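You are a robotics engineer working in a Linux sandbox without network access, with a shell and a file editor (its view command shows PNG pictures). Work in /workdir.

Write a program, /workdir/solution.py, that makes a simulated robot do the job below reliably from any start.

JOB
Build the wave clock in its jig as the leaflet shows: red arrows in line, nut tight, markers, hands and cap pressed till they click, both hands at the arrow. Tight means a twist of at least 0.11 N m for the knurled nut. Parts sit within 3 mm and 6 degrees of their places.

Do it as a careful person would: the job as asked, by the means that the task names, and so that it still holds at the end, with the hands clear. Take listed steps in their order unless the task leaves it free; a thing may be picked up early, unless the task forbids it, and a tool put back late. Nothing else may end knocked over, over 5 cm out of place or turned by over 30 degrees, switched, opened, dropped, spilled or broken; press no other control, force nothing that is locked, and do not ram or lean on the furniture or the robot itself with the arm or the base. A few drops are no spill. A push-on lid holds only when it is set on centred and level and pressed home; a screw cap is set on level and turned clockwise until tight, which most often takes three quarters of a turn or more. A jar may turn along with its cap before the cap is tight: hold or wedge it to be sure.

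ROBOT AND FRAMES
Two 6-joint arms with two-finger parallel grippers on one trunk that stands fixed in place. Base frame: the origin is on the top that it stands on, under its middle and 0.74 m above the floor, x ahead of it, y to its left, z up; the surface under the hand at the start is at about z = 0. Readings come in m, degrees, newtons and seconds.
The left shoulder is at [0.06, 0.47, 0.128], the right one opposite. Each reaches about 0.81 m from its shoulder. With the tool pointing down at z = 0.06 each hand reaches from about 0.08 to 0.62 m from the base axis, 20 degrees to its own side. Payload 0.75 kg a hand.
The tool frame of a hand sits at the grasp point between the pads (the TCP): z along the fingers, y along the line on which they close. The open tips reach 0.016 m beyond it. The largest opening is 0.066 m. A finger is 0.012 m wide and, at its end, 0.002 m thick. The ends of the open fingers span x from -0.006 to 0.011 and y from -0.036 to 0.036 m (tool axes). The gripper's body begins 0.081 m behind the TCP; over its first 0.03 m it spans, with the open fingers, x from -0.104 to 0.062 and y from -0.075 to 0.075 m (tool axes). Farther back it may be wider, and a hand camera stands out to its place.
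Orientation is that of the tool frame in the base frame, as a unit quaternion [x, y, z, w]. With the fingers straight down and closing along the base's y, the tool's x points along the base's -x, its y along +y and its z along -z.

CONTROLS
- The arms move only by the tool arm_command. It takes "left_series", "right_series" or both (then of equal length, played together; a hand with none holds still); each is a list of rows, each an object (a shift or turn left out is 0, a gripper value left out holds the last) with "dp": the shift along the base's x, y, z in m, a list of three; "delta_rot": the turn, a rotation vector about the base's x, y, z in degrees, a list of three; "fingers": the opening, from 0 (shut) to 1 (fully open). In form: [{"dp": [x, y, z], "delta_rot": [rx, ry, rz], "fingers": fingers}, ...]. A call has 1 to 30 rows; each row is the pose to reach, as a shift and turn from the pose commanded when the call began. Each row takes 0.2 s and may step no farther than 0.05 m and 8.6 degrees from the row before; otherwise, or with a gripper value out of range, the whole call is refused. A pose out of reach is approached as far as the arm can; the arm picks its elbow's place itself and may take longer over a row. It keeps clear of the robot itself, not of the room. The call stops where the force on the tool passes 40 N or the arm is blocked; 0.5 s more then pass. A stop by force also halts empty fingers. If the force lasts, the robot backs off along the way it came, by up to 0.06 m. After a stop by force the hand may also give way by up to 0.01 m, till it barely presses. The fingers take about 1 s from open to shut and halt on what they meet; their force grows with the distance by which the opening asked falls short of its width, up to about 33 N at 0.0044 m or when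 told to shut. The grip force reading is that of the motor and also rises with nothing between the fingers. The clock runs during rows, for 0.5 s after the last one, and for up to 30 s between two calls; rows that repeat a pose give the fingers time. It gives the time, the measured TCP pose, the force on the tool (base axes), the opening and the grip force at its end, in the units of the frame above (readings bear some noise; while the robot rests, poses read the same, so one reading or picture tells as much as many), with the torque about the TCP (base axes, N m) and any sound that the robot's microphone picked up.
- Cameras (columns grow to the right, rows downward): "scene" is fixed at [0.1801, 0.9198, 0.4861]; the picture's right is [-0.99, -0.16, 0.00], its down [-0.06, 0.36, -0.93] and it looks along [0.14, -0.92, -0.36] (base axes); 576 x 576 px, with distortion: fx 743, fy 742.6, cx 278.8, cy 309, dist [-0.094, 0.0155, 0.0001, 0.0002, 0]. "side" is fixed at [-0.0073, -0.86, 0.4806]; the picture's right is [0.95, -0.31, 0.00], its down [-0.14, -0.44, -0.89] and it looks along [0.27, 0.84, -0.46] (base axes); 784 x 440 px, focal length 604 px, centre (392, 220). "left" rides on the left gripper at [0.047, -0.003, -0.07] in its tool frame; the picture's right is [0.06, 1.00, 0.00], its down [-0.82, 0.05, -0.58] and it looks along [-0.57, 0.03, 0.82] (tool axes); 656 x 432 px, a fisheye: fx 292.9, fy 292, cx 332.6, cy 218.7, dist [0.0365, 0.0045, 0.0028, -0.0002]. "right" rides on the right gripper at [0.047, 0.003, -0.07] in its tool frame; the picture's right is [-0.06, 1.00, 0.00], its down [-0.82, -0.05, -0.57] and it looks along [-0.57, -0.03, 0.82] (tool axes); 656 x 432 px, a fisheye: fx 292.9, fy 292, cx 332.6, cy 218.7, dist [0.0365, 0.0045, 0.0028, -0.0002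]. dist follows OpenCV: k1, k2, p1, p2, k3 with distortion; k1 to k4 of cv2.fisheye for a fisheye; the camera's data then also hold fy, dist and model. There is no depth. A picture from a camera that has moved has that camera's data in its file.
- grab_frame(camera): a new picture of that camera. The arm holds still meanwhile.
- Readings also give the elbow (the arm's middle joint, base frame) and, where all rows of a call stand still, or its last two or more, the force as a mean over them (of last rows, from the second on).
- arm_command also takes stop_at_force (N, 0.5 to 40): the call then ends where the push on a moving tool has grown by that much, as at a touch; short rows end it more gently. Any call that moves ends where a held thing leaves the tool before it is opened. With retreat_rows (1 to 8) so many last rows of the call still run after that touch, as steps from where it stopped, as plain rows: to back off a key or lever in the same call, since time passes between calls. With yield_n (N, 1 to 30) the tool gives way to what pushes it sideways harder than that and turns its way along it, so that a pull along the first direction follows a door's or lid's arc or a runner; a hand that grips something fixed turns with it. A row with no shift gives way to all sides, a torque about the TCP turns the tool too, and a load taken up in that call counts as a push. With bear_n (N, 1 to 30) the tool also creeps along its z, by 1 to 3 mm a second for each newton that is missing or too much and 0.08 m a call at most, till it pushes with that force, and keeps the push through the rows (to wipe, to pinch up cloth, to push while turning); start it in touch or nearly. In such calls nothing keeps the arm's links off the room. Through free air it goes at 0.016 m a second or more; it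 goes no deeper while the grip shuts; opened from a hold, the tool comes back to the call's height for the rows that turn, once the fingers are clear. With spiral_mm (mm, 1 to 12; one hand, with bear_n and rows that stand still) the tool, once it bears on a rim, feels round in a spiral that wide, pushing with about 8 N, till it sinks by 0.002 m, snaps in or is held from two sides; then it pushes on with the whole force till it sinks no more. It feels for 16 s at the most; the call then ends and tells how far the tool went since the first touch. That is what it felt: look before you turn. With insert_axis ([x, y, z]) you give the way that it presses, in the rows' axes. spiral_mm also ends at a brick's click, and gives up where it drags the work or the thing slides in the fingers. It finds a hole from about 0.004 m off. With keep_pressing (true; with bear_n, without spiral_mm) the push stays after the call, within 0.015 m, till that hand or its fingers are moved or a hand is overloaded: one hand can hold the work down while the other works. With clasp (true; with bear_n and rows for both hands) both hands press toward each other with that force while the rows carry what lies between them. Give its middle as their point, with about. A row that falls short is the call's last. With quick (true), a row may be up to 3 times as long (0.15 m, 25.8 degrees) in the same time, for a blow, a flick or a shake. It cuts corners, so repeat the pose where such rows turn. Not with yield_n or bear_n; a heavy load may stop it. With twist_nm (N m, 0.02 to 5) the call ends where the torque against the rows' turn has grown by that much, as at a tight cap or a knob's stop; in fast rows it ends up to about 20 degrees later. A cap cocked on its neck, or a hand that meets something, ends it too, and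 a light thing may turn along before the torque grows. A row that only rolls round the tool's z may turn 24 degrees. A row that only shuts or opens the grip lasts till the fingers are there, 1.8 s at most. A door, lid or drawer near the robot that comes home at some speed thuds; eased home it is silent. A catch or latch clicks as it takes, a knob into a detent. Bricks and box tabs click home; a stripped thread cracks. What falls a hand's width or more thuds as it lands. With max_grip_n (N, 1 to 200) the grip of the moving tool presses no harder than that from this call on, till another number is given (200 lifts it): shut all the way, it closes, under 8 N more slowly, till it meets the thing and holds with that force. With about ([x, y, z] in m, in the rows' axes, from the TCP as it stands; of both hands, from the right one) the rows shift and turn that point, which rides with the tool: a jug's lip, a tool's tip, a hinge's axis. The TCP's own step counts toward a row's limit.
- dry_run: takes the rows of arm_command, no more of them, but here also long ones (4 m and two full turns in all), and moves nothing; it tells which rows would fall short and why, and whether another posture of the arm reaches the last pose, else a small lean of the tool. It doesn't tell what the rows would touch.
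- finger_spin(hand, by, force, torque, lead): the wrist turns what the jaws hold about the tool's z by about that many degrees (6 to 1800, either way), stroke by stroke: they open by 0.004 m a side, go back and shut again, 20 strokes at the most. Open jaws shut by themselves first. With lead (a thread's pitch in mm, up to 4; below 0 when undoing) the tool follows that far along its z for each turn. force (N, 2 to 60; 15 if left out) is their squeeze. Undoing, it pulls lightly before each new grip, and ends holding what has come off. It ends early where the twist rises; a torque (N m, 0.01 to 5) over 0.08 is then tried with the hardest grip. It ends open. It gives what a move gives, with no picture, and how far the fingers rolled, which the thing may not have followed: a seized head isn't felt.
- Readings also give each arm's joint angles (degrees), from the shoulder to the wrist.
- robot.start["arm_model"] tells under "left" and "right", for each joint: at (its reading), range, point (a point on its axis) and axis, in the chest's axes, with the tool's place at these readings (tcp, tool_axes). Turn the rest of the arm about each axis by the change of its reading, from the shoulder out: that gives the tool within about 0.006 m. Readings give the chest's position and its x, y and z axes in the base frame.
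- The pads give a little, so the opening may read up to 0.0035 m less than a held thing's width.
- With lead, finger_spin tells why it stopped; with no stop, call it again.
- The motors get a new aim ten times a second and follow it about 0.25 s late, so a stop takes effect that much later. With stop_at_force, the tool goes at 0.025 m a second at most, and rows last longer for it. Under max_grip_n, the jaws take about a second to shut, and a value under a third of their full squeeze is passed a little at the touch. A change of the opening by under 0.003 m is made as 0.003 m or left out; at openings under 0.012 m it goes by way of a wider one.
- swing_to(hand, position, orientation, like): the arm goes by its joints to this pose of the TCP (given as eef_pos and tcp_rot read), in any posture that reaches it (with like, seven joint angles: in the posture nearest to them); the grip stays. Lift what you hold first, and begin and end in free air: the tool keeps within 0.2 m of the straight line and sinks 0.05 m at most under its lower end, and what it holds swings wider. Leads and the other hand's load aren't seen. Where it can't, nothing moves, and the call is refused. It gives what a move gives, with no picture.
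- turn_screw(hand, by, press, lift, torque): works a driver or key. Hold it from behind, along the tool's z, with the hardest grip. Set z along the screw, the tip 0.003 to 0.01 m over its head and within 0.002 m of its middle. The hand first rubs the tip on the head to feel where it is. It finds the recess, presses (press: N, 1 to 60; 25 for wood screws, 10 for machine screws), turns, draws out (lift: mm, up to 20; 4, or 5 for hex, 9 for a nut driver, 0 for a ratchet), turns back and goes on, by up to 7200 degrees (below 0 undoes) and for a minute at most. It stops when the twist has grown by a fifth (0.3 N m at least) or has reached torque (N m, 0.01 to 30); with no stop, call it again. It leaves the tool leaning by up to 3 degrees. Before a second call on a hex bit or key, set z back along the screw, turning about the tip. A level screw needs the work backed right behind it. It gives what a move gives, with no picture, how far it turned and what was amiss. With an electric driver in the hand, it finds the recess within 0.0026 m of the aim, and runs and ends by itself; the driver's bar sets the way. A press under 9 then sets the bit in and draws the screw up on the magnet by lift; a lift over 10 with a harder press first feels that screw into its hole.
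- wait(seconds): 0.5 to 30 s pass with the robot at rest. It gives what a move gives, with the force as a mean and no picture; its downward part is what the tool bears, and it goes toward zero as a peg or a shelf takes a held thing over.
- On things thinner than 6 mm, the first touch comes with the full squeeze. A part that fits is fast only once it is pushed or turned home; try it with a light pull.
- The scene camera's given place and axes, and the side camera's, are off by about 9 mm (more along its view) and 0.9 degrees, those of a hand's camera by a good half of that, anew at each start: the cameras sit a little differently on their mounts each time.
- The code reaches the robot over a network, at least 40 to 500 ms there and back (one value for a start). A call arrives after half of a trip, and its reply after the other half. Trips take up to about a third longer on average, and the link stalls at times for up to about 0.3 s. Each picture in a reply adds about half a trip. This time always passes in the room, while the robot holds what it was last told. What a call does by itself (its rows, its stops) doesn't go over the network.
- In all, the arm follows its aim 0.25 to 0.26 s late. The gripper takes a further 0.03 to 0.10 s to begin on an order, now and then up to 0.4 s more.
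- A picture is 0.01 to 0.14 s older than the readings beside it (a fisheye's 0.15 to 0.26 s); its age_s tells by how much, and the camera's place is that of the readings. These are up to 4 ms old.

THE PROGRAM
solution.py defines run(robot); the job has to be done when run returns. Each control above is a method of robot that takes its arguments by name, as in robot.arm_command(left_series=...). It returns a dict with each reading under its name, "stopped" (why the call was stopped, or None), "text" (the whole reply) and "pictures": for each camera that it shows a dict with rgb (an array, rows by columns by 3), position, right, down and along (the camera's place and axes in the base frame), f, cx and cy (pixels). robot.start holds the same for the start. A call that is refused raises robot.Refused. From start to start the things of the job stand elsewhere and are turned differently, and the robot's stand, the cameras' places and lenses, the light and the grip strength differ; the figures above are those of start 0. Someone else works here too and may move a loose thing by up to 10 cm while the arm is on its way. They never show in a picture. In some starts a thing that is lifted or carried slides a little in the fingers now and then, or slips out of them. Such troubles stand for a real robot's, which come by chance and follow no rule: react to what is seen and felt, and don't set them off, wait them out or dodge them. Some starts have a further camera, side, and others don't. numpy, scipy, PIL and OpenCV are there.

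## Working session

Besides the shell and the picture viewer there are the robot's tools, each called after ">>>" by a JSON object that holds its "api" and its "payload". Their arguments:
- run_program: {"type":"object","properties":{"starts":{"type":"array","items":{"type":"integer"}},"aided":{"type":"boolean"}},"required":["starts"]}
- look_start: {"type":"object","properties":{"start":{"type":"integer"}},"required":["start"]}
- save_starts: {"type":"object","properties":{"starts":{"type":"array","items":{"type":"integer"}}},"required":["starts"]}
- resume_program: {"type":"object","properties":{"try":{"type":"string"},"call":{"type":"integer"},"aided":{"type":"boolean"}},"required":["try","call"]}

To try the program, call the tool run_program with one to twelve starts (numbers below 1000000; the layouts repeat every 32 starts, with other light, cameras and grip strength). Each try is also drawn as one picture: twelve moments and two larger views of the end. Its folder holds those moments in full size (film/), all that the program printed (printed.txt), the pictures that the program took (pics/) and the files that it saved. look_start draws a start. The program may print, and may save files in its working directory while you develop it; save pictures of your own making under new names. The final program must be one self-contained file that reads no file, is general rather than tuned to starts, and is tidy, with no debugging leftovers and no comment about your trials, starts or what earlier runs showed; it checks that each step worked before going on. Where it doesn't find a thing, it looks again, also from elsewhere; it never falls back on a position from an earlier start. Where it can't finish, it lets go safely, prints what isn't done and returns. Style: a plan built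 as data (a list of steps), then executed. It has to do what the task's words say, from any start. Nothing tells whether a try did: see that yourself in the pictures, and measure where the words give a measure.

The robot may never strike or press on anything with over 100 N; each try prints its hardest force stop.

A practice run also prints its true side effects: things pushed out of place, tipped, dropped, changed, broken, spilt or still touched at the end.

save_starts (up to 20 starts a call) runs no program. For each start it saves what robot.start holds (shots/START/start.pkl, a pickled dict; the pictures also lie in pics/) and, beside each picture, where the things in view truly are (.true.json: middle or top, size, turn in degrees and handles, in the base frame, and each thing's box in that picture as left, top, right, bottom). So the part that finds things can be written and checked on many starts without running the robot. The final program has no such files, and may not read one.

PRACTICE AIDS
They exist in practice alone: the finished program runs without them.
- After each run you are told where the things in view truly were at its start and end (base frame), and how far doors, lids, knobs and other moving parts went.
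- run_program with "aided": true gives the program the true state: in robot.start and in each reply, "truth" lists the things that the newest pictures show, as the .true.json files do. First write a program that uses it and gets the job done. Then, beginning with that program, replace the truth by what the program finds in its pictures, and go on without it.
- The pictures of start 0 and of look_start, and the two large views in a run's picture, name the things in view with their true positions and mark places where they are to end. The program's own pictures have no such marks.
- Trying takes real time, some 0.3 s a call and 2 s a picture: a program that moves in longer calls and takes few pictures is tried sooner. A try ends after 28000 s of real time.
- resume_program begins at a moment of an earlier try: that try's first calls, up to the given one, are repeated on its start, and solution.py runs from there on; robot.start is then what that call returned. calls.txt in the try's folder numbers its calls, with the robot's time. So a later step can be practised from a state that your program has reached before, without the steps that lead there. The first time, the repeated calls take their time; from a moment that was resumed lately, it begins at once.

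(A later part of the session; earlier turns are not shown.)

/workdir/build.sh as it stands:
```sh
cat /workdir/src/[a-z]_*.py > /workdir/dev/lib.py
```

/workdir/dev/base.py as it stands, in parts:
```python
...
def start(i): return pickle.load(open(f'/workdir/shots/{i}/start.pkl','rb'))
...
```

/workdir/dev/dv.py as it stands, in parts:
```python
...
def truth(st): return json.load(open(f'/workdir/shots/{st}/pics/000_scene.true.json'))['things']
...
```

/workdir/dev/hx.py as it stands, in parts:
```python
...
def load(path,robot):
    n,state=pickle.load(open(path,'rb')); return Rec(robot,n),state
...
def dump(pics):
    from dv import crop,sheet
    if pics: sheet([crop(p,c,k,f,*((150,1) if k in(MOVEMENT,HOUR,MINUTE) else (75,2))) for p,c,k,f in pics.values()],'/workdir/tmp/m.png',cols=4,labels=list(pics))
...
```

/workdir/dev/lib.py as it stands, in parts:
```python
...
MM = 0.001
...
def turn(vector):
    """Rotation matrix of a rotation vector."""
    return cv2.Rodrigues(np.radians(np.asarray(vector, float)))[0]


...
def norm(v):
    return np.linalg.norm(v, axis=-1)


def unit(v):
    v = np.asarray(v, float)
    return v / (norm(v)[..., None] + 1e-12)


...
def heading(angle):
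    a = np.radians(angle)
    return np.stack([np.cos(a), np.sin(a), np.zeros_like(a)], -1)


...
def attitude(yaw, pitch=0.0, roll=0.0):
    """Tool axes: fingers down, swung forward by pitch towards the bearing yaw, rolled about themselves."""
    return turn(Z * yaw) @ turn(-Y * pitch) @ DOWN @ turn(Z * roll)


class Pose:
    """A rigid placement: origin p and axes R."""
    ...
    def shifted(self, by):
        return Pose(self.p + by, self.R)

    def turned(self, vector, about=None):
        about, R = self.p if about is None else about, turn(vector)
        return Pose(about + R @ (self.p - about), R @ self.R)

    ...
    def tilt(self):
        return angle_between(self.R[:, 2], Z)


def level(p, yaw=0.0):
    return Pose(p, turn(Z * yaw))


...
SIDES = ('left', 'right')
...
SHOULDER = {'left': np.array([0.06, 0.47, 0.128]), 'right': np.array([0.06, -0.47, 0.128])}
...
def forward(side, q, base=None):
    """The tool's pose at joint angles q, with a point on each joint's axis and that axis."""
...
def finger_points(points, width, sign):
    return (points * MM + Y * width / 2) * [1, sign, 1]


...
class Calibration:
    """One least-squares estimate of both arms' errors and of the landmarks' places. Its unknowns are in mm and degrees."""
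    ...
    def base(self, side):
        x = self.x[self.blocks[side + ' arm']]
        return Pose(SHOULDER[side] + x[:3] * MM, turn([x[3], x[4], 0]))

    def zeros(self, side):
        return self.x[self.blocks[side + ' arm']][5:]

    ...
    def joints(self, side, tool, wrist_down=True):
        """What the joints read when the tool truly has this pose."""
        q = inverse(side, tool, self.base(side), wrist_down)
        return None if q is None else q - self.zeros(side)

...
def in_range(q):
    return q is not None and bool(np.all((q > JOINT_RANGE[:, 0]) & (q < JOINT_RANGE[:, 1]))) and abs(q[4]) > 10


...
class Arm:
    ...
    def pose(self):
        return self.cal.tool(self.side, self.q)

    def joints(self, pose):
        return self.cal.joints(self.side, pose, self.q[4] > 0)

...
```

View /workdir/tmp/m.png

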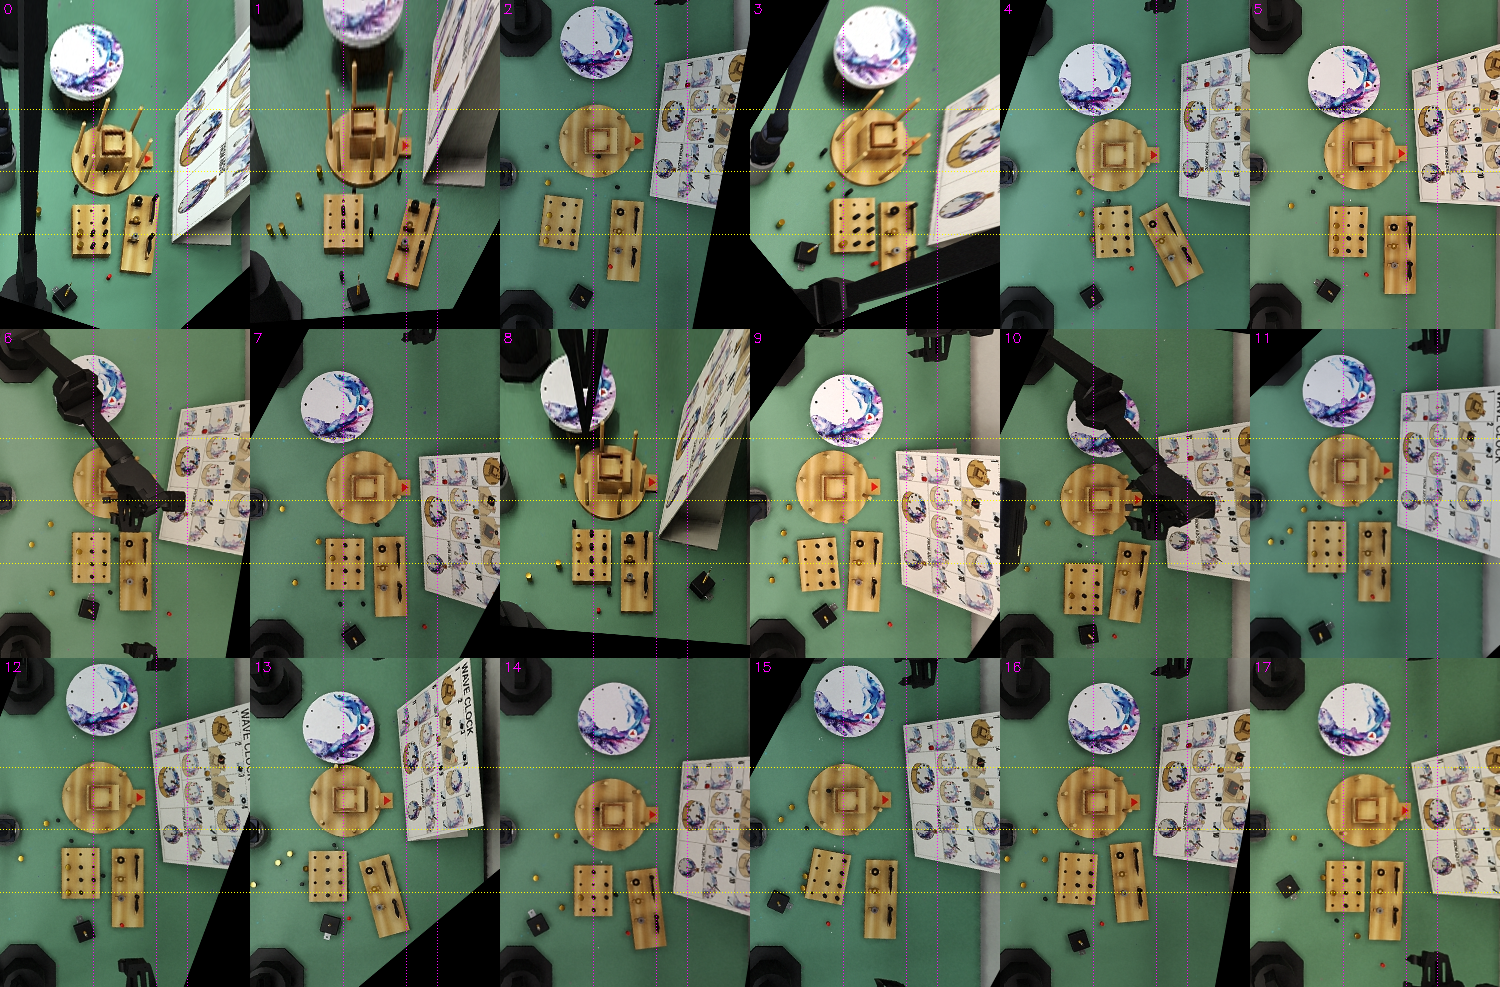

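```bash
cd /workdir
cat > src/g_room.py <<'E'


# ---------------------------------------------------------------- keeping clear

class Solid:
    """A box or a drum, given by the pose of its foot's middle and its size."""

    def __init__(self, foot, length, breadth, height):
        self.foot, self.round = foot, breadth is None
        self.half = np.array([length, breadth or length, height]) / 2

    def distance(self, points):
        v = np.abs((points - self.foot.p) @ self.foot.R - Z * self.half)
        if self.round:
            v = np.c_[np.hypot(v[:, 0], v[:, 1]), 0 * v[:, 0], v[:, 2]]
        v = v - self.half
        return norm(np.maximum(v, 0)) + np.minimum(v.max(1), 0)


def pillar(foot, diameter, height):
    return Solid(Pose(foot), diameter, None, height)


def lattice(low, high, spacing):
    """Points on the edges and faces of a box given in millimetres."""
    ticks = [np.linspace(a, b, int(np.ceil((b - a) / spacing)) + 1) for a, b in zip(low, high)]
    points = np.stack(np.meshgrid(*ticks), -1).reshape(-1, 3)
    return points[((points == low) | (points == high)).any(1)]


# Cross-sections of a finger in millimetres: z, then its x range and its y range from the pad's plane.
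FINGER_SECTIONS = np.array([[-78, -28, 38, 7, 30], [-58, -28, 38, 7, 30], [-38, -21, 26, 4, 25], [-10.4, -10.8, 13.8, 0, 13.2], [15.6, -1.4, 8.6, 0, 2]])
FINGER_SKIN = np.vstack([lattice([x0, y0, z], [x1, y1, z], 4 + (16 - z) / 5) for z in (15.6, 12, 8, 3, -3, -10, -18, -27, -38, -50, -64)
                         for x0, x1, y0, y1 in [[np.interp(z, FINGER_SECTIONS[:, 0], column) for column in FINGER_SECTIONS.T[1:]]]])
HAND_SKIN = MM * np.vstack([lattice([-20, -75, -105], [30, 75, -78], 18), lattice([-115, -22, -145], [-20, 22, -93], 24), lattice([30, -18, -98], [62, 18, -72], 18)])
TRUNK = [pillar([0, 0, 0], 0.11, 0.07), Solid(Pose([0, 0, 0], turn(-Y * 8)), 0.075, None, 0.9)]
PEDESTALS = [pillar(SHOULDER[side] * [1, 1, 0], diameter, height) for side in SIDES for diameter, height in ((0.21, 0.03), (0.16, 0.16))]


def hand_points(opening):
    return np.vstack([finger_points(FINGER_SKIN, opening, 1), finger_points(FINGER_SKIN, opening, -1), HAND_SKIN])


def limb_balls(cal, side, q):
    """Centres and radii of balls that cover an arm from above its shoulder to its hand."""
    tool, points, _ = forward(side, q + cal.zeros(side), cal.base(side))
    stretches = ((points[1], points[2], np.linspace(0.6, 1, 4)), (points[2], points[3], np.linspace(0.1, 1, 9)), (points[3], tool.p, np.linspace(0.15, 0.4, 3)))
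    centres = np.vstack([a + np.outer(parts, b - a) for a, b, parts in stretches])
    return centres, np.full(len(centres), 0.042)


def gap(solids, points, radii=0.0):
    """The least distance from points, or balls, to the solids."""
    middle = points.mean(0)
    reach, least = norm(points - middle).max() + np.max(radii), 1.0
    for distance, solid in sorted(((solid.distance(middle[None])[0], solid) for solid in solids), key=lambda pair: pair[0]):
        if distance - reach < least:
            least = min(least, (solid.distance(points) - radii).min())
    return least
E
sh build.sh; cat > dev/lay.py <<'E'
from dv import *
xs=np.arange(0.0,0.8,0.004); ys=np.arange(0.55,-0.5,-0.004); g=np.stack(np.meshgrid(xs,ys,[0.006]),-1)[:,:,0]
def proj(c,P):
    v=(P-np.array(c['position']))@np.array([c['right'],c['down'],c['along']]).T; z=np.maximum(v[...,2],1e-3); u=v[...,:2]/z[...,None]; r2=(u**2).sum(-1)
    k=c['dist'] if c.get('dist') is not None else [0,0]; u=u*(1+k[0]*r2+k[1]*r2**2)[...,None]; out=u*c['f']+[c['cx'],c['cy']]; out[(v[...,2]<.01)|(r2>1)]=-99; return out
out=[]
for st in range(32):
    S=pickle.load(open(f'/workdir/shots/{st}/start.pkl','rb')); P=S['pictures']; tot=0
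    for n in ('scene','side'):
        if n in P:
            c=P[n]; im=cv2.remap(c['rgb'],proj(c,g).astype(np.float32),None,cv2.INTER_LINEAR).astype(np.float32)+1
            tot=tot+(((im[...,0]>im[...,1])&(im[...,2]<0.75*im[...,1]))*1.-((im[...,0]<0.85*im[...,1])&(im[...,1]>40)))*unit(np.array(c['position'])-[.3,.05,0])[2]**2
    r=np.hypot(*np.mgrid[-36:37,-36:37])*.004; K=(r<.1147)/(r<.1147).sum()-((r>.118)&(r<.135))/((r>.118)&(r<.135)).sum()
    sc=cv2.filter2D(tot.astype(np.float32),-1,K.astype(np.float32)); sc[(g[...,1]<-.05)|(g[...,1]>.2)|(g[...,0]>.42)]=-9; j=g[np.unravel_index(sc.argmax(),sc.shape)]
    T=truth(st); d=[t for t in T if 'dial' in t['name']][0]; out.append((j*[1,1,0],np.array(d['centre']),d['yaw']+90))
    print(st,j[:2],d['centre'][:2],d['yaw']+90,'L',np.round(S['left_eef_pos'],2),'R',np.round(S['right_eef_pos'],2))
pickle.dump(out,open('/workdir/tmp/lay.pkl','wb'))
E
cd dev; python3 lay.py
```

```text
0 [0.34 0.03] [0.264, 0.278] -11.0 L [0.4  0.47 0.3 ] R [ 0.36 -0.42  0.31]
1 [0.356 0.054] [0.346, 0.338] -9.0 L [0.4  0.47 0.26] R [ 0.33 -0.43  0.27]
2 [0.304 0.098] [0.294, 0.398] -27.0 L [0.4  0.47 0.25] R [ 0.37 -0.47  0.26]
3 [0.348 0.054] [0.315, 0.283] -44.0 L [0.4  0.47 0.27] R [ 0.41 -0.43  0.27]
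4 [0.356 0.054] [0.288, 0.282] -27.0 L [0.39 0.47 0.2 ] R [ 0.35 -0.4   0.33]
5 [0.348 0.058] [0.284, 0.268] -8.0 L [0.4  0.47 0.28] R [ 0.33 -0.42  0.29]
6 [0.344 0.062] [0.279, 0.329] -25.0 L [ 0.29 -0.    0.23] R [ 0.3  -0.4   0.27]
7 [0.36  0.046] [0.262, 0.298] -5.0 L [0.4  0.47 0.25] R [ 0.38 -0.42  0.26]
8 [0.308 0.058] [0.253, 0.246] -3.0 L [0.4  0.47 0.2 ] R [ 0.3  -0.37  0.33]
9 [0.26 0.05] [0.28, 0.289] -16.0 L [0.4  0.47 0.2 ] R [ 0.3  -0.35  0.35]
10 [0.304 0.006] [0.302, 0.242] -3.0 L [ 0.29 -0.    0.23] R [ 0.35 -0.45  0.31]
11 [0.3   0.098] [0.271, 0.347] -11.0 L [0.4  0.47 0.26] R [ 0.29 -0.38  0.27]
12 [0.312 0.106] [0.305, 0.4] -16.0 L [0.4  0.47 0.2 ] R [ 0.29 -0.31  0.35]
13 [0.304 0.098] [0.282, 0.318] -2.0 L [0.4  0.47 0.2 ] R [ 0.34 -0.46  0.34]
14 [0.352 0.05 ] [0.348, 0.346] -39.0 L [0.4  0.47 0.3 ] R [ 0.31 -0.41  0.31]
15 [0.296 0.098] [0.306, 0.408] -42.0 L [0.39 0.47 0.2 ] R [ 0.28 -0.31  0.33]
16 [0.296 0.09 ] [0.32, 0.358] -23.0 L [0.4  0.47 0.2 ] R [ 0.31 -0.45  0.34]
17 [0.36  0.062] [0.305, 0.325] -44.0 L [0.4  0.47 0.2 ] R [ 0.33 -0.34  0.32]
18 [0.3  0.09] [0.331, 0.401] -17.0 L [0.4  0.47 0.26] R [ 0.24 -0.38  0.27]
19 [0.304 0.102] [0.265, 0.336] -15.0 L [0.39 0.47 0.2 ] R [ 0.32 -0.46  0.31]
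20 [0.352 0.054] [0.353, 0.325] -54.0 L [0.4  0.47 0.29] R [ 0.31 -0.46  0.3 ]
21 [0.364 0.038] [0.261, 0.246] -4.0 L [0.4  0.47 0.31] R [ 0.28 -0.31  0.31]
22 [0.344 0.11 ] [0.254, 0.354] 4.0 L [0.4  0.47 0.2 ] R [ 0.4  -0.47  0.2 ]
23 [0.348 0.042] [0.309, 0.303] -23.0 L [0.4  0.47 0.2 ] R [ 0.29 -0.39  0.35]
24 [0.252 0.058] [0.138, 0.236] 1.0 L [0.4  0.47 0.2 ] R [ 0.27 -0.32  0.36]
25 [0.344 0.054] [0.226, 0.225] -41.0 L [0.4  0.47 0.26] R [ 0.3  -0.36  0.26]
26 [0.348 0.062] [0.383, 0.282] -11.0 L [0.4  0.47 0.27] R [ 0.34 -0.47  0.27]
27 [0.336 0.018] [0.348, 0.311] -47.0 L [0.4  0.47 0.28] R [ 0.32 -0.43  0.28]
28 [0.24  0.058] [0.154, 0.251] -32.0 L [0.4  0.47 0.28] R [ 0.36 -0.38  0.28]
29 [0.356 0.046] [0.347, 0.269] -22.0 L [0.4  0.47 0.31] R [ 0.32 -0.34  0.31]
30 [0.252 0.018] [0.301, 0.228] -3.0 L [0.4  0.47 0.2 ] R [ 0.27 -0.39  0.36]
31 [0.352 0.046] [0.294, 0.302] -41.0 L [0.4  0.47 0.29] R [ 0.3  -0.39  0.3 ]
```

```bash
cd /workdir/dev; cat > feas.py <<'E'
from dv import *
L=pickle.load(open('../tmp/lay.pkl','rb')); cal=Calibration()
def jig_solids(J): return [pillar(J.p,0.23,0.006),Solid(J@level([0.0,0,0]),0.1,0.08,0.036)]+[pillar(J(0.1*heading(-15+60.*k)),0.012,0.049) for k in range(6)]
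def ok(pose,solids,w,wd=True):
    q=cal.joints('left',pose,wd)
    if not in_range(q): return -1
    pts=pose(hand_points(w)); c,r=limb_balls(cal,'left',q)
    return min(gap(solids,pts),gap(solids[:6],c,r),c[:,2].min()-0.042+0.0, pts[:,2].min()+0.007)
for st,(j,d,a) in enumerate(L):
    J=level(j); D=level(d*[1,1,0]+Z*0.043,a); seat=level(j+Z*0.052)
    leaf=Solid(Pose([j[0]+0.16+0.005,0.05,0],turn(Y*30)),0.01,0.62,0.3)
    S=TRUNK+PEDESTALS[:2]+[leaf,pillar(d*[1,1,0],0.11,0.04)]+jig_solids(J); res=[]
    for psi in (0,15,-15,30,-30,45,-45):
      for beta in range(-90,270,5):
        for roll in (90,-90):
          for wd in (True,False):
            g=Pose(D.p+0.092*heading(beta)+Z*0.0235,attitude(beta+180+psi,80,roll)); way=heading(beta+180.+psi)
            c1=ok(g,S,0.066,wd)
            if c1<0.008: continue
            c1=min(c1,ok(g.shifted(-way*0.05),S,0.066,wd))
            if c1<0.008: continue
            b2=beta-a; w2=heading(b2+180.+psi); tilt=seat.turned(np.cross(Z,w2)*6.5).shifted(Z*0.0115)
            h=Pose(tilt(0.092*heading(b2)),attitude(b2+180+psi,90-6.5,roll))
            c2=min(ok(h,S,0.066,wd),ok(h.shifted(-w2*0.05),S,0.066,wd))
            if c2>0.006: res.append((abs(psi),beta,psi,wd,round(min(c1,c2)*1000)))
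    print(st,'d',-a,len(res),'wd-only',sum(r[3] for r in res),sorted(set(r[1:3] for r in res if r[3] and r[0]==min(x[0] for x in res if x[3]))),'| up',sorted(set(r[1:3] for r in res if not r[3]))[:3])
E
time python3 feas.py
```

```text
0 d 11.0 43 wd-only 29 [(55, 0), (60, 0), (65, 0), (70, 0), (75, 0)] | up [(45, 30), (45, 45), (50, 30)]
1 d 9.0 56 wd-only 28 [(55, 0), (60, 0), (65, 0), (110, 0), (125, 0)] | up [(110, 0), (110, 15), (115, -15)]
2 d 27.0 51 wd-only 33 [(110, 0), (115, 0), (120, 0)] | up [(50, 45), (90, 30), (90, 45)]
3 d 44.0 82 wd-only 37 [(90, 0), (95, 0), (100, 0), (105, 0)] | up [(75, 15), (75, 30), (75, 45)]
4 d 27.0 35 wd-only 26 [(40, 0), (45, 0), (50, 0), (55, 0), (105, 0), (110, 0)] | up [(90, 30), (95, 15), (100, 15)]
5 d 8.0 31 wd-only 23 [(55, 0), (60, 0), (65, 0), (70, 0), (75, 0)] | up [(50, 30), (55, 30), (60, 15)]
6 d 25.0 43 wd-only 30 [(45, 0), (50, 0), (55, 0), (60, 0), (110, 0)] | up [(90, 30), (95, 15), (100, 0)]
7 d 5.0 67 wd-only 41 [(60, 0), (65, 0), (70, 0), (75, 0), (80, 0), (85, 0)] | up [(50, 30), (50, 45), (55, 30)]
8 d 3.0 26 wd-only 15 [(60, 0), (65, 0), (70, 0), (75, 0)] | up [(55, 15), (55, 30), (60, 15)]
9 d 16.0 19 wd-only 7 [(105, -15)] | up [(105, -15), (105, 0), (110, -30)]
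10 d 3.0 11 wd-only 7 [(60, 0), (65, 0)] | up [(55, 15), (120, -15), (130, -30)]
11 d 11.0 13 wd-only 13 [(50, 0), (55, 0), (60, 0), (65, 0)] | up []
12 d 16.0 41 wd-only 30 [(60, 0), (125, 0)] | up [(60, 45), (65, 45), (100, 30)]
13 d 2.0 8 wd-only 8 [(60, 0), (65, 0), (70, 0)] | up []
14 d 39.0 115 wd-only 67 [(95, 0), (100, 0), (105, 0), (110, 0)] | up [(80, 15), (80, 30), (80, 45)]
15 d 42.0 86 wd-only 55 [(95, 0), (100, 0), (105, 0), (110, 0)] | up [(75, 30), (75, 45), (80, 30)]
16 d 23.0 52 wd-only 33 [(110, 0), (115, 0), (120, 0)] | up [(50, 45), (55, 45), (95, 30)]
17 d 44.0 83 wd-only 42 [(90, 0), (95, 0), (100, 0), (105, 0)] | up [(75, 15), (75, 30), (75, 45)]
18 d 17.0 75 wd-only 51 [(120, 0), (125, 0), (130, 0)] | up [(55, 45), (60, 45), (70, 30)]
19 d 15.0 15 wd-only 15 [(45, 0), (50, 0), (55, 0), (60, 0)] | up []
20 d 54.0 111 wd-only 67 [(80, 0), (85, 0), (90, 0), (95, 0)] | up [(65, 30), (65, 45), (70, 30)]
21 d 4.0 80 wd-only 43 [(60, 0), (65, 0), (70, 0), (75, 0), (80, 0), (85, 0)] | up [(55, 15), (55, 30), (55, 45)]
22 d -4.0 57 wd-only 38 [(65, 0), (70, 0), (75, 0), (80, 0), (85, 0), (90, 0)] | up [(60, 30), (60, 45), (65, 30)]
23 d 23.0 49 wd-only 26 [(45, 0), (50, 0), (55, 0), (110, 0), (115, 0)] | up [(95, 0), (95, 15), (95, 30)]
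24 d -1.0 6 wd-only 3 [(145, 30)] | up [(135, 45), (145, 30), (190, -45)]
25 d 41.0 53 wd-only 39 [(30, 0), (35, 0), (40, 0), (45, 0), (50, 0)] | up [(15, 45), (20, 45), (25, 45)]
26 d 11.0 70 wd-only 29 [(125, 0)] | up [(105, 15), (105, 30), (110, -15)]
27 d 47.0 103 wd-only 62 [(85, 0), (90, 0), (95, 0), (100, 0)] | up [(70, 15), (70, 30), (70, 45)]
28 d 32.0 50 wd-only 32 [(35, 0), (40, 0), (45, 0), (50, 0), (55, 0)] | up [(25, 30), (25, 45), (30, 30)]
29 d 22.0 55 wd-only 21 [(95, 0), (110, 0), (115, 0), (120, 0)] | up [(95, 0), (95, 15), (95, 30)]
30 d 3.0 13 wd-only 5 [(120, -30), (125, -30)] | up [(75, 45), (120, -30), (120, -15)]
31 d 41.0 68 wd-only 30 [(90, 0), (95, 0), (100, 0), (105, 0)] | up [(75, 15), (75, 30), (75, 45)]
real	0m52.359s
user	0m52.524s
sys	0m0.032s
```

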